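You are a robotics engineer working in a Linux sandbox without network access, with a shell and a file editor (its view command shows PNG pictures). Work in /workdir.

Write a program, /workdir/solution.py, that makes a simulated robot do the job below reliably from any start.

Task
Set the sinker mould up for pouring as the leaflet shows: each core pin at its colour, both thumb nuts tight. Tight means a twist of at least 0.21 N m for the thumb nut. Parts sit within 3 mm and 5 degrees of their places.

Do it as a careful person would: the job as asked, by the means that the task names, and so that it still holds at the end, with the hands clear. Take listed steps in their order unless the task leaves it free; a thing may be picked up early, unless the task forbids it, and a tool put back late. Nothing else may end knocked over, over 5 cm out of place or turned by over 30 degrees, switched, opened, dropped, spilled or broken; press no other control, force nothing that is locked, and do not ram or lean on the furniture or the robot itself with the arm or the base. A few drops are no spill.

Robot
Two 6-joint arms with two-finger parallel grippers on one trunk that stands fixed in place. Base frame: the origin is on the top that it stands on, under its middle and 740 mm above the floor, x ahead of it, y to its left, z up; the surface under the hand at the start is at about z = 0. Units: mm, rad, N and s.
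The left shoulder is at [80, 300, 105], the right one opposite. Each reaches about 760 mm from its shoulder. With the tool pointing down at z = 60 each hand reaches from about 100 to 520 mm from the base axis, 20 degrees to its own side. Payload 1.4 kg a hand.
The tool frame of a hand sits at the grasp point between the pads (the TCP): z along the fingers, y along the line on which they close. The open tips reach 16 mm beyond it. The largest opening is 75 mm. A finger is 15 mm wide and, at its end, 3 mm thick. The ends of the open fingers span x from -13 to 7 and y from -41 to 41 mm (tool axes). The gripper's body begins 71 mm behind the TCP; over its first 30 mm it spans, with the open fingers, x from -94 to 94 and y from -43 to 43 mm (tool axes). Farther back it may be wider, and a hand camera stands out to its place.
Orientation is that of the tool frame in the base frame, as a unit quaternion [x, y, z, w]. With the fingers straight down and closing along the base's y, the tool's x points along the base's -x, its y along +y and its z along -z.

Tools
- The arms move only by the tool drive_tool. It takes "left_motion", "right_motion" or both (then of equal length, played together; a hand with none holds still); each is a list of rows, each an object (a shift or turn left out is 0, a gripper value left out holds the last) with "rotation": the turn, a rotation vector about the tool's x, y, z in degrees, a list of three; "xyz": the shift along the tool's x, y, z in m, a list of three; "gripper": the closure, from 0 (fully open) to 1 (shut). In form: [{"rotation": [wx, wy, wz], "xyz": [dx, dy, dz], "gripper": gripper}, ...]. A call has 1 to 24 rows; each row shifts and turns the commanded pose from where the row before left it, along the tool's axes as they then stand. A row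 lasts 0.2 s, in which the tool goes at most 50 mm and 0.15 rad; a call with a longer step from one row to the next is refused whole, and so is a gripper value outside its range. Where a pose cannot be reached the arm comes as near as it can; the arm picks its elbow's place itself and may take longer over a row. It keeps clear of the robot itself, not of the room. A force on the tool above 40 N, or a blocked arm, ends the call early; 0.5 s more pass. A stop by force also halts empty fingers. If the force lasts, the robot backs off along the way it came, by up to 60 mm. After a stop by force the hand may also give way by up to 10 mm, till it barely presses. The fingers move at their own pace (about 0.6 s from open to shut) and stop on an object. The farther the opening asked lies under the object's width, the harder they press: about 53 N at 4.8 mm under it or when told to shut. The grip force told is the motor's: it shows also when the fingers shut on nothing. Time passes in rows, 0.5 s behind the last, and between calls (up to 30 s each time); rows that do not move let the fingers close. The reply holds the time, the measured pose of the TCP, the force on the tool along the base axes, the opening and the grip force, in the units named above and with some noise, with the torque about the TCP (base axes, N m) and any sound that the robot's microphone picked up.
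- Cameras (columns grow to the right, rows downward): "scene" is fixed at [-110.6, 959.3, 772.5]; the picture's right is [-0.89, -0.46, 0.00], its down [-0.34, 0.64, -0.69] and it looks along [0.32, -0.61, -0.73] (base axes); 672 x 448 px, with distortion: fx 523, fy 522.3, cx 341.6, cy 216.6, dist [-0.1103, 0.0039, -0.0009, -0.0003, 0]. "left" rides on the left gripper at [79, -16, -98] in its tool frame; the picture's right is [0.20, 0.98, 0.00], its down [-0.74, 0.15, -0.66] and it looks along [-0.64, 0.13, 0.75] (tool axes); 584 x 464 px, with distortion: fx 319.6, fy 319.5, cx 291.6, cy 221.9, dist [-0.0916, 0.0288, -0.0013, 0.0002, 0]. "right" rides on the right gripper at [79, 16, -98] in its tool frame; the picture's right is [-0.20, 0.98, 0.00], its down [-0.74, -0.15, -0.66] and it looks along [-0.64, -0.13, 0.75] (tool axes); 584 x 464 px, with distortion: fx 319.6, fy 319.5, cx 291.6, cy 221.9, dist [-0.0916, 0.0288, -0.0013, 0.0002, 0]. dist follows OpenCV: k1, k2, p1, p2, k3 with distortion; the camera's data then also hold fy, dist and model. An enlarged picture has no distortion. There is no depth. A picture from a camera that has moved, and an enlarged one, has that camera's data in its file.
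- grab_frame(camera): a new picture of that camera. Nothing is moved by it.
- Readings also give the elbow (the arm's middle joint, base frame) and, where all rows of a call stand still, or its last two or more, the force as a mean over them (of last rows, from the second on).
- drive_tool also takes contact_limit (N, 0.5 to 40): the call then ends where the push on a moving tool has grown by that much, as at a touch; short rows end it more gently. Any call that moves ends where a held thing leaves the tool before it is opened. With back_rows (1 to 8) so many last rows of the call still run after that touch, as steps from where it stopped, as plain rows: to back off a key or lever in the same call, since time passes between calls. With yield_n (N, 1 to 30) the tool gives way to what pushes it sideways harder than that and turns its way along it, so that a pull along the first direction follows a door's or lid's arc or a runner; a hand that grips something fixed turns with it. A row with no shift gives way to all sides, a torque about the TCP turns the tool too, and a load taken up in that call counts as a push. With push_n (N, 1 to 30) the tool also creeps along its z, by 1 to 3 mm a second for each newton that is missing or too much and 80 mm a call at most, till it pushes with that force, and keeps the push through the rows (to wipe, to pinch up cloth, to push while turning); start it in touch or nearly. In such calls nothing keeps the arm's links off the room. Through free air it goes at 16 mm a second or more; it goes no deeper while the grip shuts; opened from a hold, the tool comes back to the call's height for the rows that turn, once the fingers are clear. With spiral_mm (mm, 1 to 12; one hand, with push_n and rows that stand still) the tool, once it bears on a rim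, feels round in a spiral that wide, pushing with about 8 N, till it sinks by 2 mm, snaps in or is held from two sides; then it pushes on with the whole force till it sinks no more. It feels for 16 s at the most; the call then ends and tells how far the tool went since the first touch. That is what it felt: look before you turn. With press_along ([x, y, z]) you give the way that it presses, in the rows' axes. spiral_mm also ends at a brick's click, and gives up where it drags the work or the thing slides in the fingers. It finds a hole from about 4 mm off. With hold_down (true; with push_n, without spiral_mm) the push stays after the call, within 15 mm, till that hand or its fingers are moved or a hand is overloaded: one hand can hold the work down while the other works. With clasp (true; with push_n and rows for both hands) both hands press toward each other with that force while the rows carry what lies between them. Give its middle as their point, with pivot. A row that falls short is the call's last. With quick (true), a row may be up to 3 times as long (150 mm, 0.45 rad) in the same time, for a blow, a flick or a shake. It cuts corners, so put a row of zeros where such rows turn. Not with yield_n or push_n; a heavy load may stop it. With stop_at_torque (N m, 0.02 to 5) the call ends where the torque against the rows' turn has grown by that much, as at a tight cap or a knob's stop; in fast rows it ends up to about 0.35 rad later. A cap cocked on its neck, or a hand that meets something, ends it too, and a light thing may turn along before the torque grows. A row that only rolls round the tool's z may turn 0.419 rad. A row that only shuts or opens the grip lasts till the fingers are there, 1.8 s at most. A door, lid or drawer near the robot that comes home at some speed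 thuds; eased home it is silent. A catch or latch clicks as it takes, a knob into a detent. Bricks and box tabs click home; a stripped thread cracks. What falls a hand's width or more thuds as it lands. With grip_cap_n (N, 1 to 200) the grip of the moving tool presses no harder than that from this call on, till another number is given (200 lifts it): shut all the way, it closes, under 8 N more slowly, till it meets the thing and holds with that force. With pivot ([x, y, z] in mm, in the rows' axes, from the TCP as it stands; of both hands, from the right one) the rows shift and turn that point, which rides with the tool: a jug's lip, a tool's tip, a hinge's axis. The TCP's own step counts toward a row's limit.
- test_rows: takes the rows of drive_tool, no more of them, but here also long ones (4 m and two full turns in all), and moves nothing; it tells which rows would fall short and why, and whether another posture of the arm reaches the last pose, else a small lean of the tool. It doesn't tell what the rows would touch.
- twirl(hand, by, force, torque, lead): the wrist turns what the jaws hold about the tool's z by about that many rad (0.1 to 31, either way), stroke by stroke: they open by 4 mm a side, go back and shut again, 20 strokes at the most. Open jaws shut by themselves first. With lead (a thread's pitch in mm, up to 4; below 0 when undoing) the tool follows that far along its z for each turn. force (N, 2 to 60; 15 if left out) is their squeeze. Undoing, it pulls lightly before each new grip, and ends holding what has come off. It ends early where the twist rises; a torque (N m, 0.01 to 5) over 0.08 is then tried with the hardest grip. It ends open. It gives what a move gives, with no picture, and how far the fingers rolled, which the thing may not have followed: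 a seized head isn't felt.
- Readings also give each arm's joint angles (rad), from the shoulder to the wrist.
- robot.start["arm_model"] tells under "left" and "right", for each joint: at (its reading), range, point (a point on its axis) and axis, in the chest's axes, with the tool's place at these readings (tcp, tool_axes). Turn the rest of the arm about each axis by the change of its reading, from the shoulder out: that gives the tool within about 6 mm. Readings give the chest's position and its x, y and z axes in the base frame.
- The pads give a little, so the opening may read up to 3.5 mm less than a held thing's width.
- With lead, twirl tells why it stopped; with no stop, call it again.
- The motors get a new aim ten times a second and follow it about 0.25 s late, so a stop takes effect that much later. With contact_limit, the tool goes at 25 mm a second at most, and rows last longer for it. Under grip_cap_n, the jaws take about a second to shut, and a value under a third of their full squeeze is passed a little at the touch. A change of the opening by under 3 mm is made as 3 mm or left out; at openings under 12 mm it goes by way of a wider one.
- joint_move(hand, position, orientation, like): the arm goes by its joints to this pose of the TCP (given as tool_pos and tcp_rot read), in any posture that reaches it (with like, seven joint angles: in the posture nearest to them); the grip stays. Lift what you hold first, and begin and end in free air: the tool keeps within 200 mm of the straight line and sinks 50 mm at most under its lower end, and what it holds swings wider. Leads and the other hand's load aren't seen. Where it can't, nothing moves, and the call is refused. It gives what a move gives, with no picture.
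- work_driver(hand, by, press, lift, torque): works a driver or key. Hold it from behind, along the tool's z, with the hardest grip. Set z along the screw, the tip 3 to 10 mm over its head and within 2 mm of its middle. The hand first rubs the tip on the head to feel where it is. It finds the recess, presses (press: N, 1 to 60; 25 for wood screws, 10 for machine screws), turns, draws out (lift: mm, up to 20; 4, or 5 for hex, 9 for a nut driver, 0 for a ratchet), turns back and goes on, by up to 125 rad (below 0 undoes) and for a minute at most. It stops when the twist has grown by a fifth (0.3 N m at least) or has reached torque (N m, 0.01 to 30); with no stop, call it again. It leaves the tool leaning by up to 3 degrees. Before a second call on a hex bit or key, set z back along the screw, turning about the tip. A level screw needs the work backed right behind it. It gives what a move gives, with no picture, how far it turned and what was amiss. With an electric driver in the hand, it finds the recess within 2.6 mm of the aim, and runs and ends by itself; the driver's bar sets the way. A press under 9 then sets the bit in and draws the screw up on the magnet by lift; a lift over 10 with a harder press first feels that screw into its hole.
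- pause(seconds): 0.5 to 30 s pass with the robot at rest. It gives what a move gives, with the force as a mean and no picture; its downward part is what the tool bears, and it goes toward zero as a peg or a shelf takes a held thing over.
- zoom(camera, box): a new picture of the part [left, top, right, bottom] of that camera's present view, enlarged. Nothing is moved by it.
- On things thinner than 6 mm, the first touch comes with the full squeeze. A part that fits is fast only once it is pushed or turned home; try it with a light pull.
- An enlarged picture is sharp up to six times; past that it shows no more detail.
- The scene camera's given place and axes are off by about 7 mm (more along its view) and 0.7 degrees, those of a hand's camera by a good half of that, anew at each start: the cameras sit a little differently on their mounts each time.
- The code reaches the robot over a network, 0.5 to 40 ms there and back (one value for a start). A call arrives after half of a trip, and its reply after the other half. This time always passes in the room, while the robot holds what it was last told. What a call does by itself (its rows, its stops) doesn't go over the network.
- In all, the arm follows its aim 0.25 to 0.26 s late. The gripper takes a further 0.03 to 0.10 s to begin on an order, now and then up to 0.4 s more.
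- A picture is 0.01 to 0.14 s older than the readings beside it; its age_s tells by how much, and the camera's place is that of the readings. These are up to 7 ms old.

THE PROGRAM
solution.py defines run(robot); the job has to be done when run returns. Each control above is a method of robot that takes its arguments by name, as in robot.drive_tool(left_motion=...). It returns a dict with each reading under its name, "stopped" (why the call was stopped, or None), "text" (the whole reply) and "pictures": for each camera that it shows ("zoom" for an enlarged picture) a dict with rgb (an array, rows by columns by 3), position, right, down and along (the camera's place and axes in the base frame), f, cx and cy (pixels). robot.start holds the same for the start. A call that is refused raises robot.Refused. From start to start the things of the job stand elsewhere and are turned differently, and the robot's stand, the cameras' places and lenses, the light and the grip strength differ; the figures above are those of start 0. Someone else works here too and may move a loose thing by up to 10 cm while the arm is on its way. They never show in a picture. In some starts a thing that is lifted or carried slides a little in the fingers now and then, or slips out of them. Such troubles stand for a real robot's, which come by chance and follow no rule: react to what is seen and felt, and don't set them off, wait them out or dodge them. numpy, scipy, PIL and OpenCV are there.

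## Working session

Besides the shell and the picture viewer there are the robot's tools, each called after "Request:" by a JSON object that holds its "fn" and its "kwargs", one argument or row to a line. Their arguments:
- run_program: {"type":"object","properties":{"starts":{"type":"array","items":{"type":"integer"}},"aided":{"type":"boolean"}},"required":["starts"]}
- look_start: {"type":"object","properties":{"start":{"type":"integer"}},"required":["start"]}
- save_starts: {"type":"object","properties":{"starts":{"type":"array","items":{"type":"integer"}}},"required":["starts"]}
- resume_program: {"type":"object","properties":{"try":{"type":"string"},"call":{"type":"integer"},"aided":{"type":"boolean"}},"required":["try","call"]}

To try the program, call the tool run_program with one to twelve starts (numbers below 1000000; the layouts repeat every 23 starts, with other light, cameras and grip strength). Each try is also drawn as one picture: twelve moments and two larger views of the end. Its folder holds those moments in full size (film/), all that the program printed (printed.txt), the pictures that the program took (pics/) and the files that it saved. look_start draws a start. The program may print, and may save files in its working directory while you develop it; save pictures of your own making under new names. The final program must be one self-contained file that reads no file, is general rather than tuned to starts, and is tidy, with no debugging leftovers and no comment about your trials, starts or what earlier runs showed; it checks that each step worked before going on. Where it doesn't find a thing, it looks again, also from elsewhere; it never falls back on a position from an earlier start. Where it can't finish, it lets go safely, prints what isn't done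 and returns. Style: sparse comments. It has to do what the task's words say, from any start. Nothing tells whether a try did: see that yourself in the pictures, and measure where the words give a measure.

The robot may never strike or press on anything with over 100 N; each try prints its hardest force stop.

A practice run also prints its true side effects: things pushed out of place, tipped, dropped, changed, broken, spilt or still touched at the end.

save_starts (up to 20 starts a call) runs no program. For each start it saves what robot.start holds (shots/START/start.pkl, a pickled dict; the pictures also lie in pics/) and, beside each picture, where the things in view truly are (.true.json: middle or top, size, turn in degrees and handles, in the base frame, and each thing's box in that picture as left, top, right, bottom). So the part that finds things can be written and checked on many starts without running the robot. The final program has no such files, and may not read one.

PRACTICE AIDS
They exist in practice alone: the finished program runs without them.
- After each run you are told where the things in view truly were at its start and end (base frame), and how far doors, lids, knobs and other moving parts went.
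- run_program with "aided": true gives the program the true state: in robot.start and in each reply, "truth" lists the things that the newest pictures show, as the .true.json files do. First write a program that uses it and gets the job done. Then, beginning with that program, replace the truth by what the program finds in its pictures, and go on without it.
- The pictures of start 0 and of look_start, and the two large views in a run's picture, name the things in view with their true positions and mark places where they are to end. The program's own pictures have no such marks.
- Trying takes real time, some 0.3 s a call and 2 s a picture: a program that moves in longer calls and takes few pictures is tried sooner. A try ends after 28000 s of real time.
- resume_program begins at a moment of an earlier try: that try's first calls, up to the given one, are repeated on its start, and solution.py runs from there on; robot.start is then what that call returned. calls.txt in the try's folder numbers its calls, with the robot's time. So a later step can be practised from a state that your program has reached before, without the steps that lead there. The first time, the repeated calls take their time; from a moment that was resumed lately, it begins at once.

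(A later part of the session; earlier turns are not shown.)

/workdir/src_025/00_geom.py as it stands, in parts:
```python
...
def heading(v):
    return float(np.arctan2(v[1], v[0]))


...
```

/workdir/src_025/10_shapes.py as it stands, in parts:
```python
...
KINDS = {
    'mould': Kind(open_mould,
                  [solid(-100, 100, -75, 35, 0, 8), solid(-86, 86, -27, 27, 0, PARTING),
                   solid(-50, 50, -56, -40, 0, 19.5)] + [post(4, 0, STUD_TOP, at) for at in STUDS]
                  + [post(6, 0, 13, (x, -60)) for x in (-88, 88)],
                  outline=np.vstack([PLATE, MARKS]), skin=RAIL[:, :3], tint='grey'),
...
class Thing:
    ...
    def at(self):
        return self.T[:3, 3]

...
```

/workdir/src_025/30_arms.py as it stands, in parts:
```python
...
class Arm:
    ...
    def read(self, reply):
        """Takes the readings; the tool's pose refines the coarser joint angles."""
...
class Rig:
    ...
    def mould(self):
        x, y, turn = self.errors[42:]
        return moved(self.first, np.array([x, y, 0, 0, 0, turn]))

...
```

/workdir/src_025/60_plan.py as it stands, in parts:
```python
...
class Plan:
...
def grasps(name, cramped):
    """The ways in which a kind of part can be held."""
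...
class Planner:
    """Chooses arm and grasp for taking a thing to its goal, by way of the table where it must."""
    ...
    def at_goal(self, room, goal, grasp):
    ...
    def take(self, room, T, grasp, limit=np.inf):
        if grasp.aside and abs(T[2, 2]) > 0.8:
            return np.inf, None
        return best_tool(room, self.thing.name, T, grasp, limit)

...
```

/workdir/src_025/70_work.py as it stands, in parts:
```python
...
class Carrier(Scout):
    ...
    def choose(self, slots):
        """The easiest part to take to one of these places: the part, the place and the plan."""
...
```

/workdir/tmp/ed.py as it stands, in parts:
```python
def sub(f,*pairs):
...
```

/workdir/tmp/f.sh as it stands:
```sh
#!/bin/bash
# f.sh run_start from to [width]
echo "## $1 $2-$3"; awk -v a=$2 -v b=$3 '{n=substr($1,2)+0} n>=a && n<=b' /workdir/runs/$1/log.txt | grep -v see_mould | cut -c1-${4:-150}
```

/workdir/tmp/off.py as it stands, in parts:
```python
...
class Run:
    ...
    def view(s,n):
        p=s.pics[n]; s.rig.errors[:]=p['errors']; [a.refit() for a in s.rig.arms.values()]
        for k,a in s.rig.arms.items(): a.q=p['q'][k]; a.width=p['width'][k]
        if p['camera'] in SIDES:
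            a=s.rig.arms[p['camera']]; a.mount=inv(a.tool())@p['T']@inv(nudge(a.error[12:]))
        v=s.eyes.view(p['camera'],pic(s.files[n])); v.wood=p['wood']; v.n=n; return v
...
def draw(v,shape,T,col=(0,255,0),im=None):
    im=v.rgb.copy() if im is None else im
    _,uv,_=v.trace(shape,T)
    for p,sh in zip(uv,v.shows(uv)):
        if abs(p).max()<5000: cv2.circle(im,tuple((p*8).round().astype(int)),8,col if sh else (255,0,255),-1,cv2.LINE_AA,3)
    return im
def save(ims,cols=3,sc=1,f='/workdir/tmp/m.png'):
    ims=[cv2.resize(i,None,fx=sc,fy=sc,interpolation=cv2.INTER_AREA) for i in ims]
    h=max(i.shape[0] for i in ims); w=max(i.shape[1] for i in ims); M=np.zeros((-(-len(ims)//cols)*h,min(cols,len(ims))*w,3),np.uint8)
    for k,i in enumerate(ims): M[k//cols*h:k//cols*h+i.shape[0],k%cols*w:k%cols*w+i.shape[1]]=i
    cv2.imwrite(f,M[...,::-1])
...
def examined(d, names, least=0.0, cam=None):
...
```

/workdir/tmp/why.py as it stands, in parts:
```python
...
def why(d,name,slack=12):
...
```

```bash
cd /workdir; cat src/50_eyes.py
```

```text
# ---------------------------------------------------------------- looking

SPOTS = GRID[20:86:2, ::2].reshape(-1, 3)  # where parts are looked for
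MOULD_SPAN = np.array([(x, y, z) for x in (-85, 0, 85) for y, z in ((-72, 8), (27, 26))], float)


class Eyes:
    def __init__(self, robot, rig):
        self.robot, self.rig = robot, rig
        self.lenses = robot.start['pictures']
        self.woods = {camera: [] for camera in self.lenses}
        for camera, picture in self.lenses.items():
            self.note_wood(self.view(camera, picture))

    def note_wood(self, view):
        uv = view.project(SPOTS[abs(SPOTS[:, 1]) < 550])
        uv = uv[view.shows(uv)]
        woods = self.woods[view.camera]
        if len(uv) > 60:
            shade = shades(sample(view.rgb, uv))
            woods.append(np.median(shade[shade[:, 1] < np.percentile(shade[:, 1], 15) + 0.12], 0))
        view.wood = np.median(woods, 0)

    def view(self, camera, picture):
        q = self.rig.arms[camera].q if camera in SIDES else None
        view = View(picture, self.rig.camera(camera, q), camera, q)
        if self.woods[camera]:
            view.wood = np.median(self.woods[camera], 0)
        for arm in self.rig.arms.values():
            frames, own = arm.frames(arm.q), arm.name == camera
            for body in hand_bodies(arm.width, own):
                view.hide(apply(frames[-1], body), 1.5 if own else 12)
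            for link, balls in LINK_BALLS.items():
                view.hide(apply(frames[link], balls[:, :3]), balls[0, 3])
        view.hide(POLE[:, :3], 25)
        return view

    def wide(self, camera):
        view = self.view(camera, self.robot.grab_frame(camera=camera)['pictures'][camera])
        self.note_wood(view)
        return view

    def finder(self, camera):
        """The camera's present field of view, without taking a picture."""
        return self.view(camera, self.lenses[camera])

    def zoom(self, finder, middle, times):
        size = np.ceil(finder.size / np.clip(times, 1.05, 6))
        corner = np.round(np.clip(middle - size / 2, 0, finder.size - size))
        reply = self.robot.zoom(camera=finder.camera, box=[int(v) for v in (*corner, *corner + size)])
        return self.view(finder.camera, reply['pictures']['zoom'])

    def close(self, camera, points, margin):
        """An enlarged view of these points and a margin round them."""
        finder = self.finder(camera)
        uv, rim = finder.project(points), margin * finder.scale(points.mean(0))
        low, high = (np.clip(v, 0, finder.size) for v in (uv.min(0) - rim, uv.max(0) + rim))
        return self.zoom(finder, (low + high) / 2, (finder.size / (high - low + 1)).min())

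    def tiles(self, wide, weights):
        """Enlarged views that cover the weighted spots, the likeliest first."""
        weights = weights * wide.sees(SPOTS)
        if not weights.any():
            return
        times = np.clip(1.8 / np.average(wide.scale(SPOTS), weights=weights), 1.5, 6)
        half, uv = wide.size / times / 2, wide.project(SPOTS)
        ticks = [np.linspace(h, s - h, int(np.ceil((times - 1) / step)) + 1)
                 for h, s, step in zip(half, wide.size, (0.85, 0.8))]
        tiles = [(weights[np.all(abs(uv - middle) < 0.85 * half, 1)].sum(), middle) for middle in product(*ticks)]
        for gain, middle in sorted(tiles, reverse=True):
            if gain > 0.015 * weights.sum():
                yield self.zoom(wide, np.array(middle), times)


def lookouts(arm):
    """Postures from which the hand's camera looks down on the table."""
    low, high = [-2., -0.8, 0.5, 0.7, 0.55, -1.95], [2., 0.9, 2.4, 1.48, 2.59, 1.95]
    postures = np.random.default_rng(0).uniform(low, high, (8000, 6))
    postures[::2, 3] = high[3]
    return [q for q in postures if 110 < arm.tool(q)[2, 3] < 380
            and arm.camera(q)[2, :3] @ (0, -0.3, 0.95) < -0.68]


class Scout:
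    """Moves the arms through free air, calibrates them and finds things."""

    def __init__(self, robot):
        self.robot = robot
        self.rig, self.world = Rig(robot), World()
        self.eyes = Eyes(robot, self.rig)
        self.arms = list(self.rig.arms.values())
        self.lookouts = {arm: lookouts(arm) for arm in self.arms}
        self.feet = {arm: Thing('foot', arm.base) for arm in self.arms}
        self.world.things += self.feet.values()
        self.ready = []
        self.mould = None
        self.spilt = False  # whether a part has been let fall

    @property
    def shut(self):
        return any(top.placed for top in self.world.named('top'))

    def other(self, arm):
        return self.arms[arm is self.arms[0]]

    def room(self, arm, skip=(), slack=0.):
        return Room(self.world, arm, self.other(arm), skip, slack)

    def margin(self, arm):
        return 18 if arm in self.ready else 32

    def go(self, arm, q, width=None, slack=0.):
        path = route(self.room(arm, slack=slack), q, max(arm.width, width or 0), self.margin(arm))
        if path is None:
            raise Trouble('no clear way')
        if arm.drift > 200:
            arm.jump(raised(arm, arm.q, arm.tool()[2, 3] + 8))
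        arm.follow(path, 0.5 if arm.load else 0.75, width)
        if abs(arm.q - q).max() > 0.12:
            arm.drift = np.inf
            raise Trouble('the arm fell short')

    def go_to_best(self, arm, gain):
        """Goes to the lookout whose view gains most; tells whether there was one."""
        finder, room, rated = self.eyes.finder(arm.name), self.room(arm), []
        for q in self.lookouts[arm]:
            finder.T, finder.q = arm.camera(q), q
            way = abs(q - arm.q).max()
            rated.append((gain(finder) * (way > 0.15) / (1 + 0.12 * way), q))
        rated = sorted((r for r in rated if r[0] > 0), key=lambda r: -r[0])
        clear = (q for _, q in rated if room.at(q, arm.width) > self.margin(arm))
        for q in islice(clear, 5):
            with suppress(Trouble):
                self.go(arm, q)
                return True
        return False

    def rest(self, arm):
        """Folds an arm up out of the way."""
        for swing in (-1., -0.5, 0., 0.2):
            q = np.r_[swing, FOLDED[1:]]
            if abs(arm.q - q).max() < 0.12:
                return
            if swing > 0 or self.room(arm).at(q, arm.width) > self.margin(arm):
                with suppress(Trouble):
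                    self.go(arm, q)
                    return

    def hide_things(self, view, things, margin=2.):
        view = view.copy()
        for thing in things:
            for box in thing.kind.solids:
                view.hide(apply(thing.T, hull(box)), margin)
        return view

    def view_of(self, camera, thing, margin):
        """An enlarged view of a thing, that knows what may stand in front of it."""
        view, arm = self.eyes.close(camera, thing.span, margin), self.rig.arms.get(camera)
        balls = carry(thing.T, balls_of(thing.kind))
        for fixture, box in self.world.fixtures(thing):
            if np.all(beside(apply(inv(fixture.T), balls[:, :3]), box) > balls[:, 3] + 1):
                view.screen(fixture.T, box)
        if arm and arm.load and thing.name in ROUND:
            view.paint(view.open, thing.span, 3, 1)
            for box in fingertips(arm.width):
                view.screen(arm.tool(), box)
        return view

    def see_mould(self, view, least=0.55):
        """The mould as it lies in this view; or None."""
        doubt = 2 * self.rig.doubt(view.camera, view.q, self.mould.at)
        reach, turn = 2.5 * np.sqrt(np.linalg.eigvalsh(doubt[:3, :3])[2]), 2 * np.sqrt(doubt[5, 5])
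        view = self.hide_things(view, [t for t in self.world.named(*PARTS) if t.name != 'top' or not t.placed])
        seen = locate(view, 'mould', self.mould.T, doubt, max(reach, 4),
                      np.arange(-(turn // 0.025), turn / 0.025) * 0.025, shut_mould if self.shut else open_mould)
        return seen if seen.score > least else None

    def sight(self, view, seen):
        if seen:
            self.rig.sight(view, seen)
            self.mould.T = self.rig.mould
            for arm, foot in self.feet.items():
                foot.T = arm.base

    def find_mould(self):
        cameras = ['scene']
        for y, arm in product((250, 50, 400, 150, 0), self.arms):
            for camera in cameras:
                found = find_large(self.eyes.wide(camera), 'mould', SPOTS)
                if found and found.score > 0.47:
                    view = self.eyes.close(camera, apply(found.T, MOULD_SPAN), 50)
                    found = locate(view, 'mould', found.T, spread(20, 20, 0.05, 0.1), 10, (-0.03, 0, 0.03))
                    if found.score > 0.6:
                        self.mould = Thing('mould', found.T, placed=True)
                        self.world.things.append(self.mould)
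                        self.sight(view, found)
                        return
            spots = SPOTS[norm(SPOTS - (280, y * arm.side, 0)) < 170]
            self.go_to_best(arm, lambda finder: finder.sees(spots).mean() ** 4)
            cameras = [arm.name, 'scene']
        raise Trouble('the mould is not to be seen')

    def calibrate(self, arm):
        """Looks at the mould from the postures that tell most about the arm's errors."""
        def gain(finder):
            if not finder.sees(apply(self.mould.T, MOULD_SPAN)).all() or any(
                    abs(finder.q - q).max() < 0.35 for q in visited):
                return 0
            blur = spread(0.3, 0.3, 0.002, 0.001) * (norm(finder.eye - self.mould.at) / 250) ** 4
            H, noise = self.rig.influence(arm.name, finder.q, self.mould.at)
            return np.linalg.slogdet(np.eye(6) + np.linalg.solve(noise + blur, H @ self.rig.cov @ H.T))[1]

        visited = []
        for _ in range(16):
            if self.rig.count(arm.name) >= 7:
                self.ready += [arm] * (arm not in self.ready)
                return
            if not self.rig.count('scene') or not visited:
                self.map(self.scene())
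            self.rest(self.other(arm))
            if not self.go_to_best(arm, gain):
                unknown = GRID[(self.world.height > 100) & (norm(GRID - self.mould.at) < 400)][::5]
                self.go_to_best(arm, lambda finder: finder.sees(unknown[unknown[:, 0] < 420]).sum())
            view = self.eyes.wide(arm.name)
            seen = self.see_mould(view)
            if seen and all(abs(arm.q - q).max() > 0.2 for q in visited):
                close = self.eyes.close(arm.name, apply(seen.T, MOULD_SPAN), 30)
                self.sight(close, self.see_mould(close))
                view.T = arm.camera()
            if self.rig.count(arm.name):
                self.map(view)
            visited.append(arm.q)
        raise Trouble(f'the {arm.name} hand does not see the mould')

    def scene(self):
        """A view from the fixed camera, once that has seen the mould; or None."""
        if not self.rig.count('scene'):
            view = self.eyes.close('scene', apply(self.mould.T, MOULD_SPAN), 60)
            seen = self.see_mould(view)
            if not seen:
                return None
            self.sight(view, seen)
        return self.eyes.wide('scene')

    def unmasked(self, view, name):
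        """The view without the things that could be taken for one of that name."""
        view = self.hide_things(view, self.world.named(*{'top', 'stand', 'foot'} - {name}))
        if name in ('top', *BOARDS):
            return self.hide_things(view, self.world.named(*{'mould', 'peg board'} - {name}), 0)
        _, block, _, *posts = self.mould.kind.solids
        for box in (block, *posts):
            view.hide(apply(self.mould.T, hull(box)), 1)
        return self.hide_things(view, [thing for thing in self.world.named(*PARTS) if thing.placed])

    def examine(self, camera, guess, reach):
        """A close look at a loose part; gives it as seen, resting on what is under it."""
        name, kind = guess.name, guess.kind
        view = self.view_of(camera, guess, reach + 8)
        poses, turns, tilt = [shift(*guess.at)], np.arange(-0.12, 0.13, 0.02), 0.006
        axis = unit(guess.T[:3, 2] * (1, 1, 0))
        if name in COLOURS:
            poses = [lying(way * axis + slope * UP, guess.at) for way in (1, -1) for slope in (-0.12, 0.02, 0.16)]
            tilt = 0.08
        elif name == 'top' and guess.at[2] > 13:
            poses, tilt = [guess.T, guess.T @ pose(rz(np.pi))], 0.08
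        elif name == 'top':
            poses = [pose(rz(heading(guess.T[:, 0]) + turn), guess.at) for turn in (0, np.pi)]
        elif guess.upright:
            turns = (0,)
        else:
            poses = [lying(axis, guess.at)]
        seen = max((locate(view, name, T, spread(15, 6, tilt, 0.01 + np.ptp(turns)), reach, turns) for T in poses),
                   key=lambda thing: thing.score)
        rest = kind.rest if seen.upright else kind.grasp.width / 2 + 15 * abs(seen.T[2, 2])
        sink = 2 if norm(view.eye - seen.at) < 200 and not view.steep(seen.at, 0.6) or name == 'top' else 0.05
        levels = self.world.levels(seen.at, guess) + self.world.levels(apply(seen.T, (0, 0, 20)), guess)
        drop = min((seen.at[2] - rest - z for z in levels), key=abs)
        if abs(drop) > 2 + sink + 8 / view.scale(seen.at) + 2 * np.sqrt(seen.cov[2, 2]):
            drop = min(0, seen.at[2] - rest)
        if drop:
            spot = view.at_height(view.project(seen.at), seen.at[2] - drop)
            seen = locate(view, name, pose(seen.T[:3, :3], spot), spread(5, sink, tilt, 0.05), 1)
        seen.score *= looks_right(view, name, seen.T)
        return seen

    def rivals(self, found):
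        if found.name in BOARDS:
            return [t for t in self.world.named('mould', *BOARDS) if norm(t.at - found.at) < 90]
        return [t for t in self.world.named(*PARTS)
                if norm((t.at - found.at)[:2]) < (22 if t.name == found.name else 14)]

    def note(self, found):
        """Takes a find for a loose thing, unless a better one is in its place."""
        rivals = self.rivals(found)
        if found.plain and not any(t.placed or t.score > found.score for t in rivals):
            self.world.forget(*rivals)
            self.world.things.append(found)
            self.world.thin_out(found.name)

    def refit_boards(self, view):
        for board in self.world.named(*BOARDS):
            if view.sees(apply(board.T, board.kind.outline[:, :3])).mean() > 0.3:
                seen = locate(self.unmasked(view, board.name), board.name, board.T, spread(5, 0.1, 0.001, 0.03),
                              15, np.arange(-0.04, 0.05, 0.02), board.kind.shape)
                if seen.score > 0.6:
                    board.T = seen.T

    def map(self, view):
        """Notes the large things in a wide view, and the free room."""
        if view is None:
            return
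        if view.camera in SIDES:
            self.refit_boards(view)
        for name in ('top', *BOARDS):
            if not any(t.placed or t.score > 0.78 for t in self.world.named(name)):
                found = find_large(self.unmasked(view, name), name, SPOTS)
                if found and found.plain:
                    spot = view.at_height(view.project(found.at), found.kind.rest)
                    self.note(Thing(name, pose(rz(heading(found.T[:, 0])), spot), found.score))
        if self.spilt and not any(t.placed or t.score > 0.7 for t in self.world.named('top')):
            if found := find_leaning_top(view, SPOTS[norm(SPOTS - self.mould.at) < 200]):
                self.note(found)
        self.world.carve(view)

    def fallen(self, view):
        """Parts that lie on the block or on its top half."""
        level = PARTING + 16 * self.shut
        view = self.hide_things(view, [thing for thing in self.world.named(*ROUND, *COLOURS) if thing.placed])
        for at in STUDS:
            view.hide(apply(self.mould.T, hull(post(4, level, STUD_TOP, at))), 1)
        view.T = shift(0, 0, -level) @ view.T
        found = [replace(thing, T=shift(0, 0, level) @ thing.T)
                 for thing in find_small(view, apply(self.mould.T, TOP_RIM[:, :3] * (1, 0.5, 0)))]
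        return [thing for thing in found if max(self.world.levels(thing.at)) > level - 1]

    def scan(self, view):
        finds = find_small(self.unmasked(view, ''), SPOTS) + (self.fallen(view) if self.spilt else [])
        for found in sorted(finds, key=lambda t: -t.score):
            known = any(t.placed or t.score > min(0.7, found.score - 0.1) for t in self.rivals(found))
            supported = max(self.world.levels(found.at)) > 0 or on_table(view, found.name, found.T)
            if found.score > found.kind.plain and supported and view.steep(found.at) and not known:
                self.note(self.examine(view.camera, found, 5))

    def found(self, *names):
        return all(sum(t.placed or t.sure for t in self.world.named(name)) >= KINDS[name].count
                   for name in names)

    def search(self, weights, names, looks):
        """Looks the weighted spots over from one place after another till these things are found."""
        weights = weights.copy()
        for turn in range(looks):
            arm = self.ready[turn % len(self.ready)]
            self.rest(self.other(arm))
            if turn % 3 == 1:
                view = self.scene()
            else:
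                likely = weights > 0.02 * weights.max()
                self.go_to_best(arm, lambda finder: weights[likely] @ finder.sees(SPOTS[likely]))
                view = self.eyes.wide(arm.name)
            if view:
                self.map(view)
                for tile in self.eyes.tiles(view, weights):
                    self.scan(tile)
                    if self.found(*names):
                        break
                self.world.carve(view)
                weights[view.sees(SPOTS)] *= 0.2
            if self.found(*names):
                return
```

```bash
cd /workdir; cat > tmp/t.py <<'EOF'
exec(open('/workdir/tmp/why.py').read())
j,t,slot=why('025_start60','top')
print([(x.name,x.at.round(),x.placed) for x in j.world.things])
for slack in (0,12):
    P=Planner(j,t,j.mould.T@slot.T,slack)
    print('slack',slack,[(r.arm.name,round(g.tilt,2),round(g.turn,2),round(o,1)) for r,g,toll,o in P.ways][:30])
    picks=[(r.arm.name,g.tilt,g.turn,P.take(r,t.T,g)[0]) for r,g,toll,o in P.ways]
    print([p for p in picks if p[3]<np.inf])
EOF
python tmp/t.py
```

```text
[440.85 -63.01   8.  ] [0. 0. 1.] [('left', array([-0.  , -0.45,  1.6 ,  1.4 ,  1.57, -0.  ])), ('right', array([-0.51, -0.45,  1.61,  1.39,  1.56, -0.01]))]
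left pick inf 
left goal 0.2 things 2.5@[286.   9.  26.] map 179.9@[365.   5.  35.   0.] limbs 40 other 212 floor 35.0
left pick inf 
left goal inf 
right pick 1.1 things 35.7@[311.   9.   4.] map 43.6@[525.  -1.  77.   6.] limbs 40 other 226 floor 9.0
right goal inf 
right pick inf 
right goal 0.1 things 2.5@[286.   9.  26.] map 179.9@[365.   2.  35.   0.] limbs 40 other 182 floor 35.0
[('stand', array([0., 0., 0.]), False), ('foot', array([ 52., 300.,   2.]), False), ('foot', array([  60., -300.,    0.]), False), ('mould', array([331.,   9.,   0.]), True), ('peg board', array([ 352., -287.,   -0.]), False), ('pin board', array([328., 194.,  -0.]), False), ('spacer', array([398.,  79.,   5.]), False), ('nut', array([ 355., -148.,    7.]), False), ('nut', array([201., -43.,   7.]), False), ('spacer', array([ 485., -194.,    5.]), False), ('dowel', array([343.,  63.,  27.]), True), ('yellow', array([286.,   9.,  26.]), True), ('dowel', array([344., -45.,  27.]), True), ('blue', array([286., -24.,  26.]), True), ('red', array([285.,  42.,  26.]), True), ('top', array([441., -63.,   8.]), False)]
slack 0 [('left', np.float64(0.0), 0.0, np.float64(0.6)), ('left', np.float64(0.17), 0.0, np.float64(1.0)), ('left', np.float64(0.35), 0.0, np.float64(2.5)), ('right', np.float64(0.0), 3.14, np.float64(0.8)), ('right', np.float64(0.17), 3.14, np.float64(1.0)), ('right', np.float64(0.35), 3.14, np.float64(2.3)), ('left', np.float64(0.52), 0.0, np.float64(5.3)), ('right', np.float64(0.52), 3.14, np.float64(4.9))]
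[]
slack 12 [('left', np.float64(0.0), 0.0, np.float64(0.6)), ('left', np.float64(0.17), 0.0, np.float64(1.0)), ('left', np.float64(0.35), 0.0, np.float64(2.5)), ('left', np.float64(0.0), 0.0, np.float64(0.6)), ('right', np.float64(0.0), 3.14, np.float64(0.8)), ('right', np.float64(0.17), 3.14, np.float64(1.0)), ('left', np.float64(0.17), 0.0, np.float64(1.0)), ('right', np.float64(0.35), 3.14, np.float64(2.3)), ('left', np.float64(0.35), 0.0, np.float64(2.5)), ('right', np.float64(0.0), 3.14, np.float64(0.8)), ('right', np.float64(0.17), 3.14, np.float64(1.0)), ('left', np.float64(0.52), 0.0, np.float64(5.3)), ('right', np.float64(0.35), 3.14, np.float64(2.3)), ('right', np.float64(0.52), 3.14, np.float64(4.9)), ('left', np.float64(0.52), 0.0, np.float64(5.3)), ('right', np.float64(0.52), 3.14, np.float64(4.9))]
[]
```

```bash
cd /workdir; cat tmp/ed.py; cat > tmp/e.py <<'EOF'
from ed import sub
sub('60',
"""        self.ways = []
        for arm in scout.arms:
            room = scout.room(arm, [thing], slack)
            self.ways += [(room, grasp, grasp.toll + 2 * (arm not in scout.ready), self.at_goal(room, goal, grasp))
                          for grasp in grasps(thing.name, slack > 0)]
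        self.ways = sorted((way for way in self.ways if way[3] < np.inf), key=lambda way: way[2] + way[3])
""",
"""        rooms = [scout.room(arm, [thing], slack) for arm in scout.arms]
        self.holds = [(room, grasp, grasp.toll + 2 * (room.arm not in scout.ready))
                      for room, grasp in product(rooms, grasps(thing.name, slack > 0))]
        ways = [(room, grasp, toll, self.at_goal(room, goal, grasp)) for room, grasp, toll in self.holds]
        self.ways = sorted((way for way in ways if way[3] < np.inf), key=lambda way: way[2] + way[3])
""",
"""        for room, grasp, toll, _ in self.ways:
            cost, tool = self.take(room, self.thing.T, grasp, limit - toll - 6)
            if tool is not None and not grasp.aside:
                picks.append(Plan(cost + toll + 6, room, grasp, tool))
""",
"""        for room, grasp, toll in self.holds:
            if self.ways and not grasp.aside:
                cost, tool = self.take(room, self.thing.T, grasp, limit - toll - 6)
                picks += [Plan(cost + toll + 6, room, grasp, tool)] * (tool is not None)
""")
EOF
cd tmp && python e.py; cd ..; cat > tmp/t.py <<'EOF'
exec(open('/workdir/tmp/why.py').read())
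for d,n in (('025_start60','top'),('025_start67','yellow')):
    j,t,slot=why(d,n)
    t0=time.time()
    j.lose=lambda t:None
    try:
        th,sl,p=j.choose([slot]); print(p.room.arm.name,p.room.slack,p.cost,p.grasp,None if p.stop is None else (p.stop[:3,3],heading(p.stop[:,0]),p.stop[:3,2]),time.time()-t0)
    except Trouble as e: print(e,time.time()-t0)
EOF
python tmp/t.py
```

```text
def sub(f,*pairs):
    import glob
    f=glob.glob('/workdir/src/'+f+'*')[0] if f[0].isdigit() else '/workdir/'+f
    s=open(f).read()
    for a,b in zip(pairs[::2],pairs[1::2]):
        if isinstance(a,tuple):
            assert s.count(a[0])==1,(f,a,s.count(a[0])); i=s.index(a[0]); j=s.index(a[1],i+1) if a[1] else len(s); s=s[:i]+b+s[j:]
        else:
            assert s.count(a)==1,(f,a,s.count(a)); s=s.replace(a,b)
    open(f,'w').write(s)
[440.85 -63.01   8.  ] [0. 0. 1.] [('left', array([-0.  , -0.45,  1.6 ,  1.4 ,  1.57, -0.  ])), ('right', array([-0.51, -0.45,  1.61,  1.39,  1.56, -0.01]))]
left pick inf 
left goal 0.2 things 2.5@[286.   9.  26.] map 179.9@[365.   5.  35.   0.] limbs 40 other 212 floor 35.0
left pick inf 
left goal inf 
right pick 1.1 things 35.7@[311.   9.   4.] map 43.6@[525.  -1.  77.   6.] limbs 40 other 226 floor 9.0
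right goal inf 
right pick inf 
right goal 0.1 things 2.5@[286.   9.  26.] map 179.9@[365.   2.  35.   0.] limbs 40 other 182 floor 35.0
right 0 11.64041558863448 Grasp(width=54, pinch=(0, 0, 16.5), along=0.0, tilt=np.float64(0.0), turn=0.0, play=18.0, toll=0.0, aside=False) (array([ 170., -110.,    8.]), -0.5235987755982994, array([0., 0., 1.])) 1.0456457138061523
[295.48 464.5    7.41] [-0.63 -0.78  0.07] [('left', array([-0.5 , -0.45,  1.6 ,  1.4 ,  1.57, -0.  ])), ('right', array([-0.01, -0.45,  1.6 ,  1.4 ,  1.57, -0.01]))]
left pick inf 
left goal 0.1 things 2.5@[234. 161.  10.] map 191.8@[332. 129. 105.   6.] limbs 40 other 177 floor 22.0
left pick 0.2 things 18.9@[322. 362.   4.] map 7.3@[325. 559.  65.   6.] limbs 38 other 289 floor 3.1
left goal 4.3 things -3.7@[234. 161.  10.] map 194.3@[325.  84. 123.  18.] limbs 40 other 139 floor 15.8
right pick inf 
right goal 1.1 things -0.9@[234. 161.  10.] map 187.0@[332. 109.  94.   6.] limbs 40 other 135 floor 18.6
right pick inf 
right goal 1.4 things -0.9@[234. 161.  10.] map 201.6@[325. 112. 140.  18.] limbs 40 other 123 floor 18.6
left 1 8.580324570561311 Grasp(width=13, pinch=(0, 0, 11.5), along=0.0, tilt=np.float64(-1.3962634015954636), turn=0.0, play=18.0, toll=0.0, aside=False) (array([170. , 430. ,   6.5]), 3.141592653589793, array([-0.87,  0.5 ,  0.  ])) 2.952333927154541
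```

```bash
cd /workdir; grep -nE "blue" runs/025_start60/log.txt | cut -c1-210 | head -40; echo; grep -nE "blue" runs/025_start67/log.txt | cut -c1-210 | head -30
```

```text
33:[52 64s] examine left blue[194.1 147.1   5.1] z[0.83 0.55 0.07] s0.60 -> blue[194.6 148.4   7.6] z[0.83 0.55 0.08] s0.67
53:[81 64s] examine scene blue[194.9 148.8   6.3] z[0.83 0.55 0.08] s0.82 -> blue[194.3 147.7   7.7] z[0.83 0.55 0.07] s0.75
54:[82 64s] marks ['red', 'yellow', 'blue']
70:[82 64s] have blue[194.3 147.7   7.7] z[0.83 0.55 0.07] s0.75
117:[168 217s] ===== ['red', 'yellow', 'blue']
118:[168 217s] plan blue[194.3 147.7   7.7] z[0.83 0.55 0.07] s0.75 [ 33. -45.  26.] left 0.71 slack 0 grasp [ 0. 90. 18.  0.] z [ 0.06  0.04 -1.  ] q [ 0.67 -0.13  2.37  0.91  1.61  1.18] stop None
120:[171 220s] examine left blue[194.3 147.7   7.7] z[0.83 0.55 0.07] s0.75 -> blue[195.1 148.5   7.7] z[0.83 0.55 0.08] s0.65
123:[177 229s] examine left blue[195.1 148.5   7.7] z[0.83 0.55 0.08] s0.75 -> blue[192.1 146.    8.2] z[ 0.81  0.57 -0.14] s0.61
207:[322 429s] ===== ['red', 'yellow', 'blue']
250:[395 522s] ===== ['yellow', 'blue']
251:[395 522s] plan blue[284.7 -24.2  30.3] z[ 1.    0.   -0.01] s0.75 [ 33. -45.  26.] left 1.41 slack 0 grasp [ 0. 90. 18.  0.] z [-0.01 -0.   -1.  ] q [0.85 0.64 1.31 1.23 1.53 0.79] stop None
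253:[399 525s] examine left blue[284.7 -24.2  30.3] z[ 1.    0.   -0.01] s0.75 -> blue[285.3 -25.8  26.1] z[1.   0.01 0.01] s0.72
255:[402 530s] examine left blue[285.3 -25.8  26.1] z[1.   0.01 0.01] s0.75 -> blue[286.4 -24.8  26.2] z[1.   0.02 0.01] s0.80
274:[441 578s] placed blue 0.77 [-0.01  0.63 -0.33  0.71  0.01  0.45]
323:[534 709s] placed blue 0.73 [-0.24  0.29 -0.07  0.67  0.    0.4 ]
337:[547 718s] placed blue 0.74 [-0.27  0.28 -0.1   0.75  0.    0.44]
351:[560 727s] placed blue 0.77 [-0.25  0.27 -0.05  0.72  0.    0.45]
365:[573 736s] placed blue 0.75 [-0.29  0.27 -0.05  0.63  0.    0.37]
380:[587 746s] placed blue 0.75 [-0.31  0.26  0.05  0.72  0.    0.45]
394:[600 755s] placed blue 0.75 [-0.2   0.27 -0.12  0.73  0.    0.42]

42:[69 67s] examine left blue[166.6 436.2   5.2] z[-1.   -0.08  0.01] s0.81 -> blue[166.7 435.3   6.6] z[-1.   -0.06 -0.03] s0.68
43:[70 67s] examine left blue[166.5 436.5   4.8] z[-1.   -0.08  0.01] s0.81 -> blue[166.7 435.2   6.6] z[-1.   -0.06 -0.03] s0.63
48:[78 67s] examine left blue[166.7 435.7   5.8] z[-1.   -0.07 -0.01] s0.82 -> blue[166.7 435.1   6.6] z[-1.   -0.06 -0.03] s0.65
53:[88 67s] marks ['red', 'yellow', 'blue']
68:[88 67s] have blue[166.7 435.3   6.6] z[-1.   -0.06 -0.03] s0.68
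119:[176 224s] ===== ['red', 'yellow', 'blue']
141:[215 271s] ===== ['yellow', 'blue']
142:[215 271s] plan blue[166.7 435.3   6.6] z[-1.   -0.06 -0.03] s0.68 [ 33. -45.  26.] left 6.47 slack 1 grasp [ -10. -110.   18.    0.] z [-0.32 -0.02 -0.95] q [-0.54  0.21  2.16  1.12  1.76 -0.42] stop None
144:[218 278s] examine left blue[166.7 435.3   6.6] z[-1.   -0.06 -0.03] s0.68 -> blue[164.9 439.5   7.5] z[-0.99 -0.08 -0.07] s0.63
146:[221 283s] examine left blue[164.9 439.5   7.5] z[-0.99 -0.08 -0.07] s0.68 -> blue[164.3 439.2   9.6] z[-0.97 -0.06 -0.23] s0.56
216:[345 447s] placed blue 0.57 [-3.01 -0.91 -1.34  0.04 -0.01 -1.43]
220:[353 454s] placed blue 0.78 [-3.42 -0.5  -0.47  3.58  0.06  0.57]
224:[357 458s] placed blue 0.68 [-3.82 -0.9   2.06  0.41 -0.01 -2.31]
228:[363 467s] placed blue 0.78 [-3.5  -0.66  0.18  4.89 -0.02 -0.31]
232:[367 470s] placed blue 0.65 [-3.85 -0.77 -0.89  3.58  0.02  0.13]
235:[369 473s] LOSE blue[237.3 130.7  27.5] z[1.   0.01 0.  ] s0.68
258:[412 514s] TROUBLE in install the blue is not at its place
260:[412 514s] ===== ['yellow', 'blue']
261:[412 514s] LOOK_FOR blue
342:[606 782s] examine scene blue[246.2 144.2   6.7] z[1.   0.01 0.08] s0.45 -> blue[236.6 130.7  27.4] z[ 1.   -0.    0.09] s0.68
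343:[606 782s] plan blue[236.6 130.7  27.4] z[ 1.   -0.    0.09] s0.68 [ 33. -45.  26.] left 0.69 slack 0 grasp [ 0. 90. 18.  0.] z [ 0.09 -0.   -1.  ] q [0.67 0.05 2.11 0.96 1.66 0.71] stop None
345:[609 793s] examine left blue[236.6 130.7  27.4] z[ 1.   -0.    0.09] s0.68 -> blue[237.3 130.2  27.3] z[ 1.   -0.    0.08] s0.72
347:[612 798s] examine left blue[237.3 130.2  27.3] z[ 1.   -0.    0.08] s0.72 -> blue[237.2 130.2  27.3] z[ 1.   -0.    0.08] s0.75
400:[697 892s] placed blue 0.80 [-0.47 -0.49 -0.13  0.69 -0.01 -0.61]
```

```bash
cd /workdir; cat src/20_vision.py
```

```text
# ---------------------------------------------------------------- pictures

OPPONENT = np.array([[.58, 1.1, .6], [.58, -1.1, .6], [.58, 0, -1.2]], np.float32)


def camera_pose(picture):
    axes = np.column_stack([picture['right'], picture['down'], picture['along']])
    return pose(Rotation.from_matrix(axes).as_matrix(), picture['position'])


def sample(image, uv):
    uv = np.clip(uv, -9999, 9999).astype(np.float32)
    if uv.ndim == 2:
        return sample(image, uv[None])[0]
    return cv2.remap(image, uv, None, cv2.INTER_LINEAR, borderMode=cv2.BORDER_REPLICATE)


def shades(rgb):
    """Log redness, blueness and brightness."""
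    r, g, b = np.moveaxis(np.log(np.asarray(rgb, np.float32) + 8), -1, 0)
    return np.stack([r - g, b - (r + g) / 2, (r + g + b) / 3], -1)


def has_tint(shade, tint):
    """Tests shades that are taken relative to the table's wood."""
    red, blue, bright = np.moveaxis(shade, -1, 0)
    return {'red': (red > 0.42) & (blue > -0.3),
            'yellow': (blue < -0.25) & (red > -0.22) & (red < 0.3),
            'blue': (blue > 0.8) & (red < -0.4),
            'grey': (blue > 0.13) & (red < 0.02),
            'brown': (blue < 0.13) & (blue > -0.25) & (red > -0.12) & (red < 0.35),
            'dark wood': (abs(blue) < 0.2) & (red > 0.02) & (red < 0.35) & (bright < -0.08),
            'wood': (abs(blue) < 0.13) & (abs(red) < 0.1)}[tint]


def edge_field(image, mask, blur):
    """Edge directions as doubled angles, of length near 1 on clear edges."""
    image = cv2.GaussianBlur(image, (0, 0), blur)
    gx, gy = cv2.Sobel(image, -1, 1, 0, scale=0.125), cv2.Sobel(image, -1, 0, 1, scale=0.125)
    xx, yy, xy = (np.einsum('ijk,ijk->ij', a, b) for a, b in ((gx, gx), (gy, gy), (gx, gy)))
    floor = 9 * np.median((xx + yy)[mask]) + 1 / blur ** 2 if mask.any() else 1.
    return (np.dstack([xx - yy, 2 * xy]) * (mask / (xx + yy + floor))[..., None]).astype(np.float32)


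def doubled(n):
    return np.column_stack([n[:, 0] ** 2 - n[:, 1] ** 2, 2 * n[:, 0] * n[:, 1]])


class View:
    """A picture, with the pose of its camera and a mask of what the robot leaves open."""

    def __init__(self, picture, T, camera='scene', q=None):
        self.rgb, self.T, self.camera, self.q = picture['rgb'], T, camera, q
        self.size = np.array(self.rgb.shape[1::-1])
        self.f = np.array([picture['f'], picture.get('fy', picture['f'])])
        self.centre = np.array([picture['cx'], picture['cy']])
        self.dist = np.array(picture.get('dist', np.zeros(5)), float)
        self.wood = np.zeros(3)
        self.open = np.ones(self.rgb.shape[:2], np.uint8)
        self.screens = []
        self.image = cv2.GaussianBlur(self.rgb.astype(np.float32), (0, 0), 0.7) @ OPPONENT
        self.grain = float(np.median(norm(self.image[::3, 2:] - self.image[::3, :-2]))) / 2

    @property
    def eye(self):
        return self.T[:3, 3]

    def project(self, points):
        P = (np.asarray(points, float) - self.eye) @ self.T[:3, :3]
        depth = np.maximum(P[..., 2], 1.)
        x, y = P[..., 0] / depth, P[..., 1] / depth
        k1, k2, p1, p2, k3 = self.dist
        r = np.minimum(x * x + y * y, 2.)
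        gain = 1 + r * (k1 + r * (k2 + r * k3)) + np.clip(2 * (p1 * y + p2 * x), -0.01, 0.01)
        return np.stack([x * gain + p2 * r, y * gain + p1 * r], -1) * self.f + self.centre

    def ray(self, uv):
        K = np.array([[self.f[0], 0, self.centre[0]], [0, self.f[1], self.centre[1]], [0, 0, 1]])
        flat = cv2.undistortPoints(np.array(uv, float).reshape(1, 1, 2), K, self.dist)
        return self.T[:3, :3] @ unit(np.append(flat, 1))

    def at_height(self, uv, z):
        ray = self.ray(uv)
        return self.eye + ray * (z - self.eye[2]) / min(ray[2], -0.02)

    def scale(self, points):
        """Pixels to the mm at these points."""
        return self.f[0] / np.maximum((points - self.eye) @ self.T[:3, 2], 1.)

    def shows(self, uv, border=3):
        shown = np.all((uv > border) & (uv < self.size - 1 - border), -1)
        u, v = uv[shown].astype(int).T
        shown[shown] = self.open[v, u] > 0
        return shown

    def steep(self, points, least=0.42):
        return unit(self.eye - points)[..., 2] > least

    def sees(self, points):
        return self.shows(self.project(points), 12) & self.steep(points)

    def copy(self):
        twin = copy(self)
        twin.open = self.open.copy()
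        return twin

    def paint(self, mask, points, margin, value):
        """Fills in the convex body that these points span."""
        points = points[(points - self.eye) @ self.T[:3, 2] > 10]
        if len(points) > 1:
            outline = cv2.convexHull(np.clip(self.project(points), -2e4, 2e4).astype(np.int32))
            cv2.fillConvexPoly(mask, outline, value)
            rim = int(2 * margin * np.median(self.scale(points)))
            cv2.polylines(mask, [outline], True, value, int(np.clip(rim, 1, 600)))

    def hide(self, points, margin):
        self.paint(self.open, points, margin, 0)

    def screen(self, T, box):
        """Notes a solid that may hide edges; a round one is turned to face the eye."""
        T = T @ shift(*box[:3])
        if box[6]:
            T = T @ pose(rz(heading(apply(inv(T), self.eye))))
        self.screens = [*self.screens, (inv(T), box[3:6] + 1)]

    def shade_map(self):
        return shades(cv2.GaussianBlur(self.rgb, (0, 0), 1.2)) - self.wood.astype(np.float32)

    def shade(self, points):
        uv = self.project(points)
        shown = self.shows(uv)
        return shades(np.median(sample(self.rgb, uv[shown] if shown.any() else uv), 0)) - self.wood

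    def blobs(self, tint, z, smallest, largest):
        """Centre and long axis, at height z, of each patch of that tint and area."""
        mask = has_tint(self.shade_map(), tint)
        n, labels, stats, centres = cv2.connectedComponentsWithStats(mask * self.open)
        for i in range(1, n):
            if stats[i, 4] < 12:
                continue
            centre = self.at_height(centres[i], z)
            if smallest < stats[i, 4] / self.scale(centre) ** 2 < largest:
                spread = np.cov(np.nonzero(labels == i)[::-1])
                yield centre, self.at_height(centres[i] + np.linalg.eigh(spread)[1][:, 1], z) - centre

    def trace(self, shape, T):
        """Points on the edges of a shape, with their pixels and the normals there."""
        E = shape(apply(inv(T), self.eye))
        points = apply(T, E[:, :3])
        uv = self.project(points)
        along = unit(self.project(apply(T, E[:, :3] + 0.1 * E[:, 3:])) - uv)
        for into, half in self.screens:
            uv[behind(apply(into, points), apply(into, self.eye), -half, half)] = -9999
        return E[:, :3], uv, along[:, ::-1] * (1, -1)

    def edges_near(self, uv, normal, reach):
        """Offsets and strengths (0 to 1) of the edges that cross each normal."""
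        steps = np.arange(-np.ceil(reach) - 2, np.ceil(reach) + 2.1, 0.5)
        spots = uv[:, None] + steps[:, None] * normal[:, None]
        along = (normal[:, ::-1] * (1, -1))[:, None]
        profile = sum(sample(self.image, spots + k * along) for k in (-1.6, 0, 1.6)) / 3
        slope = norm(profile[:, 4:] - profile[:, :-4]) / 2
        a, b, c = slope[:, :-2], slope[:, 1:-1], slope[:, 2:]
        peak = (b >= a) & (b > c)
        offset = steps[3:-3] + peak * 0.25 * (a - c) / np.minimum(a - 2 * b + c, -1e-6)
        return offset, peak * b * b / (b * b + (1.6 * self.grain + 0.6) ** 2)


def fit(view, shape, T, expected, doubt, reach):
    """Draws a shape onto the picture's edges. Gives its pose, a score and its covariance."""
    prior = np.linalg.inv(doubt)
    scale = view.scale(T[:3, 3])
    sharp = max(0.6, 0.13 * scale)
    for span in np.geomspace(max(reach, 3 * sharp), 3 * sharp, 3):
        points, uv, normal = view.trace(shape, T)
        shown = view.shows(uv)
        if shown.sum() < 12:
            return expected, 0., doubt
        points, uv, normal = points[shown], uv[shown], normal[shown]
        offsets, strengths = view.edges_near(uv, normal, span)
        P = apply(T, points)
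        slide = np.column_stack([((view.project(P + d) - uv) * normal).sum(1) * 100
                                 for d in np.eye(3) * 0.01])
        J = np.hstack([slide, np.cross(P - T[:3, 3], slide)])
        rows, start, step = np.arange(len(uv)), T, np.zeros(6)
        for width in np.geomspace(span / 1.5, span / 3, 3):
            gaps = offsets - (J @ step)[:, None]
            weights = strengths * np.exp(-0.5 * (gaps / width) ** 2)
            best = weights.argmax(1)
            weighted = J.T * weights[rows, best] / sharp ** 2
            cov = np.linalg.inv(weighted @ J + prior)
            step += cov @ (weighted @ gaps[rows, best] - prior @ between(expected, T))
            T = moved(start, step)
    return T, weights[rows, best].sum() / max(len(rows), 0.4 * len(shown)), cov


def clarity(view, shape, T):
    """How well the picture's edges bear out what it shows of a shape."""
    _, uv, normal = view.trace(shape, T)
    shown = view.shows(uv)
    if shown.sum() < 6:
        return 0.3
    sharp = max(0.9, 0.25 * view.scale(T[:3, 3]))
    offsets, strengths = view.edges_near(uv[shown], normal[shown], 2 * sharp)
    return (strengths * np.exp(-0.5 * (offsets / sharp) ** 2)).max(1).mean()


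def spread(level, height, tilt, turn):
    return np.diag(np.square([level, level, height, tilt, tilt, turn]))


def locate(view, name, T, doubt, reach, turns=(0.,), shape=None):
    """Finds a thing within reach of the pose T."""
    shape, tell = (shape, None) if shape else (KINDS[name].shape, KINDS[name].tell)
    scale = view.scale(T[:3, 3])
    step = max(1., reach * scale / 22, 0.3 * scale)
    field = edge_field(view.image, view.open > 0, max(1., 0.6 * step))
    ticks = np.arange(0, reach * scale + step, step)
    shifts = np.array(list(product(np.r_[-ticks[:0:-1], ticks], repeat=2)), np.float32)
    middle = view.project(T[:3, 3])
    guesses = []
    for turn in turns:
        guess = moved(T, (0, 0, 0, 0, 0, turn))
        _, uv, normal = view.trace(shape, guess)
        spots = np.clip(uv, -9999, 9999).astype(np.float32)[:, None] + shifts
        match = np.einsum('ijk,ik->j', cv2.remap(field, spots, None, cv2.INTER_NEAREST),
                          doubled(normal))
        for _ in range(3):
            i = match.argmax()
            swing = rot(np.cross(view.ray(middle), view.ray(middle + shifts[i])))
            guesses.append((match[i], pose(swing, view.eye - swing @ view.eye) @ guess))
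            match[norm(shifts - shifts[i]) < 2.5 * step] = -np.inf
    guesses.sort(key=lambda g: -g[0])
    fits = [Thing(name, *fit(view, shape, g, T, doubt, 3 * step)) for _, g in guesses[:5]]
    for thing in fits if tell else ():
        thing.score = np.sqrt(thing.score * clarity(view, tell, thing.T))
    return max(fits, key=lambda thing: thing.score)


def outlines(view, kind, area, cell, turns, least):
    """Poses at which the top face of a kind of thing matches the picture, best first."""
    z = kind.rest + kind.outline[:, 2].mean()
    shown = area[view.shows(view.project(area + z * UP), 0)]
    if len(shown) < 4:
        return []
    low, high = shown.min(0) - 30, shown.max(0) + 30
    x, y = np.meshgrid(np.arange(low[0], high[0], cell), np.arange(low[1], high[1], cell))
    uv = view.project(np.dstack([x, y, z + 0 * x]))
    smooth = cv2.GaussianBlur(view.image, (0, 0), max(0.3, 0.4 * cell * np.median(view.scale(shown))))
    field = edge_field(sample(smooth, uv), view.shows(uv), 1.)
    half = int(norm(kind.outline[:, :2]).max() / cell) + 2
    scores = []
    for turn in turns:
        u, v, _ = np.round(kind.outline[:, :3] @ rz(turn).T / cell + half).astype(int).T
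        kernel = np.zeros((2 * half + 1, 2 * half + 1, 2), np.float32)
        np.add.at(kernel, (v, u), -doubled(kind.outline[:, 3:] @ rz(turn).T) / len(u))
        scores.append(sum(cv2.filter2D(field[..., i], -1, kernel[..., i],
                                       borderType=cv2.BORDER_CONSTANT) for i in (0, 1)))
    best, which = np.max(scores, 0), np.argmax(scores, 0)
    peaks = np.argwhere((best > least) & (best == ndimage.maximum_filter(best, 9)))
    return [pose(rz(turns[which[i, j]]), (x[i, j], y[i, j], kind.rest))
            for i, j in sorted(peaks, key=lambda p: -best[p[0], p[1]])[:150]]


def looks_right(view, name, T):
    kind = KINDS[name]
    on_side = name == 'dowel' and abs(T[2, 2]) < 0.5
    skin = line((-5, 0, -12), (-5, 0, 12), 6)[:, :3] if on_side else kind.skin
    return bool(has_tint(view.shade(apply(T, skin)), kind.tint))


def on_table(view, name, T):
    """Whether wood shows round a thing, unlike round the drawings on a leaflet."""
    reach = KINDS[name].solids[0][3:6].max() + 15
    uv = view.project(ring(reach, 0, 40, T[:2, 3])[:, :3])
    wood = has_tint(shades(sample(view.rgb, uv)) - view.wood, 'brown')[view.shows(uv)]
    return wood.sum() > 0.3 * len(wood)


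def find_large(view, name, area):
    """The best match for a board, the mould or its top half; or None."""
    whole = 2 * np.pi if name == 'mould' else np.pi
    guesses = [T for T in outlines(view, KINDS[name], area, 3., np.arange(0, whole, 0.05), 0.15)
               if looks_right(view, name, T) and on_table(view, name, T)][:7]
    if name != 'mould':
        guesses += [T @ pose(rz(np.pi)) for T in guesses]
    found = [locate(view, name, T, spread(20, 3, 0.015, 0.1), 8, (-0.03, 0, 0.03)) for T in guesses]
    # In doubt, a board is taken to face the worker's side of the table.
    return max(found, key=lambda thing: thing.score + 0.1 * thing.T[0, 0] * (name in BOARDS), default=None)


def find_leaning_top(view, area):
    """The best match for a top half that has fallen on something; or None."""
    guesses = [T for z in (18, 30, 45)
               for T in outlines(view, replace(KINDS['top'], rest=z), area, 3., np.arange(0, np.pi, 0.05), 0.1)[:5]]
    slants = [pose(ry(pitch) @ rx(roll) @ rz(turn)) for turn in (0, np.pi)
              for pitch, roll in ((0, 0), (-0.17, 0), (0.17, 0), (-0.35, 0), (0.35, 0), (0, -0.35), (0, 0.35))]
    found = [locate(view, 'top', T @ slant, spread(20, 15, 0.15, 0.1), 25, np.arange(-0.1, 0.11, 0.04))
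             for T in guesses if looks_right(view, 'top', T) for slant in slants]
    found = [top for top in found if top.score > 0.7 and unit(view.eye - top.at) @ top.T[:3, 2] > 0.35]
    return max(found, key=lambda thing: thing.score, default=None)


def find_lying_dowels(view, area):
    guesses = [lying(axis, centre - 3 * UP) for centre, axis in view.blobs('grey', 8, 50, 450)]
    matches = (lying(T[:3, 0], T[:3, 3])
               for T in outlines(view, LYING_DOWEL, area, 1.2, np.arange(0, np.pi, 0.16), 0.28))
    guesses += islice((T for T in matches if looks_right(view, 'dowel', T)), 12)
    found = [locate(view, 'dowel', T, spread(10, 0.5, 0.01, 0.3), 6, np.arange(-0.6, 0.61, 0.12)) for T in guesses]
    return [thing for thing in found if view.shows(view.project(thing.span)).mean() > 0.8]


def find_small(view, area):
    """Dowels, core pins, spacers and nuts."""
    found = find_lying_dowels(view, area)
    for name in ROUND:
        found += [locate(view, name, T, spread(10, 0.5, 0.01, 0.01), 2)
                  for T in outlines(view, KINDS[name], area, 0.8, [0.], 0.35)[:12] if looks_right(view, name, T)]
    for colour in COLOURS:
        for centre, axis in view.blobs(colour, 6.5, 150, 900):
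            found += [locate(view, colour, lying(way * unit(axis) + slope * UP, centre),
                             spread(10, 1, 0.04, 0.3), 5, np.arange(-0.4, 0.41, 0.04))
                      for way in (-1, 1) for slope in (0, 0.14)]
    return [thing for thing in found if looks_right(view, thing.name, thing.T)]
```

```bash
cd /workdir; grep -n "def pin" -A16 src/10_shapes.py | head -50; grep -n "COLOURS\|class Thing" -A3 src/10_shapes.py | head -60; tmp/f.sh 025_start60 177 215 170 | head -40
cat > tmp/t.py <<'EOF'
exec(open('/workdir/tmp/off.py').read())
ims=[]
for d,ns in (('025_start60',(171,177)),('025_start67',(218,221))):
    for r,n,name,a,b,s in examined('/workdir/runs/'+d,['blue']):
        if n in ns:
            v=r.view(max(k for k in r.pics if k<=n)); im=draw(v,KINDS[name].shape,b); ims.append(draw(v,KINDS[name].shape,a,(255,0,0),im))
save(ims,2)
EOF
python tmp/t.py
```

```text
114:def pin_board(eye):
115-    return np.vstack([slab(PIN_BOARD, 0.5, eye), RACKS])
116-
117-
118-def pegs(eye):
119-    """The stem and the antenna of the float kit beside the mould."""
120-    return np.vstack([flanks(2.5, 45, 160, 18, eye, (-82, 0)), flanks(5, 12, 55, 8, eye, (78, 0))])
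121-
122-
123-def peg_board(eye):
124-    return np.vstack([slab(PEG_BOARD, 0.5, eye), pegs(eye), ring(22.7, 58, 24, (-2, 0))])
125-
126-
127-def solid(x0, x1, y0, y1, z0, z1, corner=0.):
128-    """An upright box with rounded corners: centre, half sizes, corner radius."""
129-    low, high = np.array([x0, y0, z0], float), np.array([x1, y1, z1], float)
130-    return np.r_[(low + high) / 2, (high - low) / 2, corner]
9:COLOURS = ('red', 'yellow', 'blue')
10-
11-
12-def line(a, b, n):
--
214:    for colour, shaft in zip(COLOURS, (1., 1.4, 1.8))})
215-LYING_DOWEL = replace(KINDS['dowel'], outline=frame(-13.5, 13.5, -4.5, 4.5, 0, 1), rest=5)
216-BOARDS = ('peg board', 'pin board')
217-ROUND = ('dowel', 'spacer', 'nut')
218:PARTS = ('dowel', *COLOURS, 'top', 'spacer', 'nut')
219-
220-
221-@dataclass(eq=False)
222:class Thing:
223-    name: str
224-    T: np.ndarray
225-    score: float = 0.
## 025_start60 177-215
[177 229s] examine left blue[195.1 148.5   7.7] z[0.83 0.55 0.08] s0.75 -> blue[192.1 146.    8.2] z[ 0.81  0.57 -0.14] s0.61
[181 237s]   glide z 19.62 miss [ 0.2  -0.63 -0.69] (0.1,)  F [-1.2, 1.3, -0.3]
[184 240s] load 0.34 w 12.10 [ 0.06  0.   10.59] [-1.0, -0.0, 0.001]
[189 248s] go left [286. -22.  69.] [0.85 0.61 1.24 1.3  1.54 0.78] err [0.1 1.7 1.2]
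[192 249s] load 0.39 w 11.70 [-1.17 -0.05  7.89] [-1.0, 0.0, 0.0]
[195 253s]   glide z 38.82 miss [-0.03 -0.35  0.98] ()  F [1.6, -1.0, 1.5]
[198 257s]   glide z 38.82 miss [0.39 1.82 0.41] ()  F [-1.9, 2.3, 0.5]
[200 260s]   glide z 38.82 miss [-1.18 -0.63  0.86] ()  F [-1.7, 1.3, -0.9]
[202 264s]   glide z 38.82 miss [0.34 0.37 0.92] ()  F [2.7, -4.0, 1.0]
[205 268s]   glide z 39.07 miss [-1.52 -0.56  0.45] ()  F [-0.4, 1.2, 0.4]
[207 271s]   glide z 39.07 miss [-0.43  0.1   0.06] ()  F [-2.1, 2.1, -0.2]
[209 275s]   glide z 34.57 miss [-1.28 -0.62  4.44] (0.05, 0.015) 1.50 F [-1.5, 1.7, 2.8]
[210 275s] load 0.43 w 11.70 [-1.06 -0.06  7.79] [-1.0, 0.0, 0.003]
[212 275s] load 0.37 w 11.70 [-1.01 -0.14  7.71] [-1.0, 0.0, 0.005]
[215 279s]   glide z 38.02 miss [-0.72 -0.24  1.43] ()  F [-1.7, 1.5, 1.9]
```

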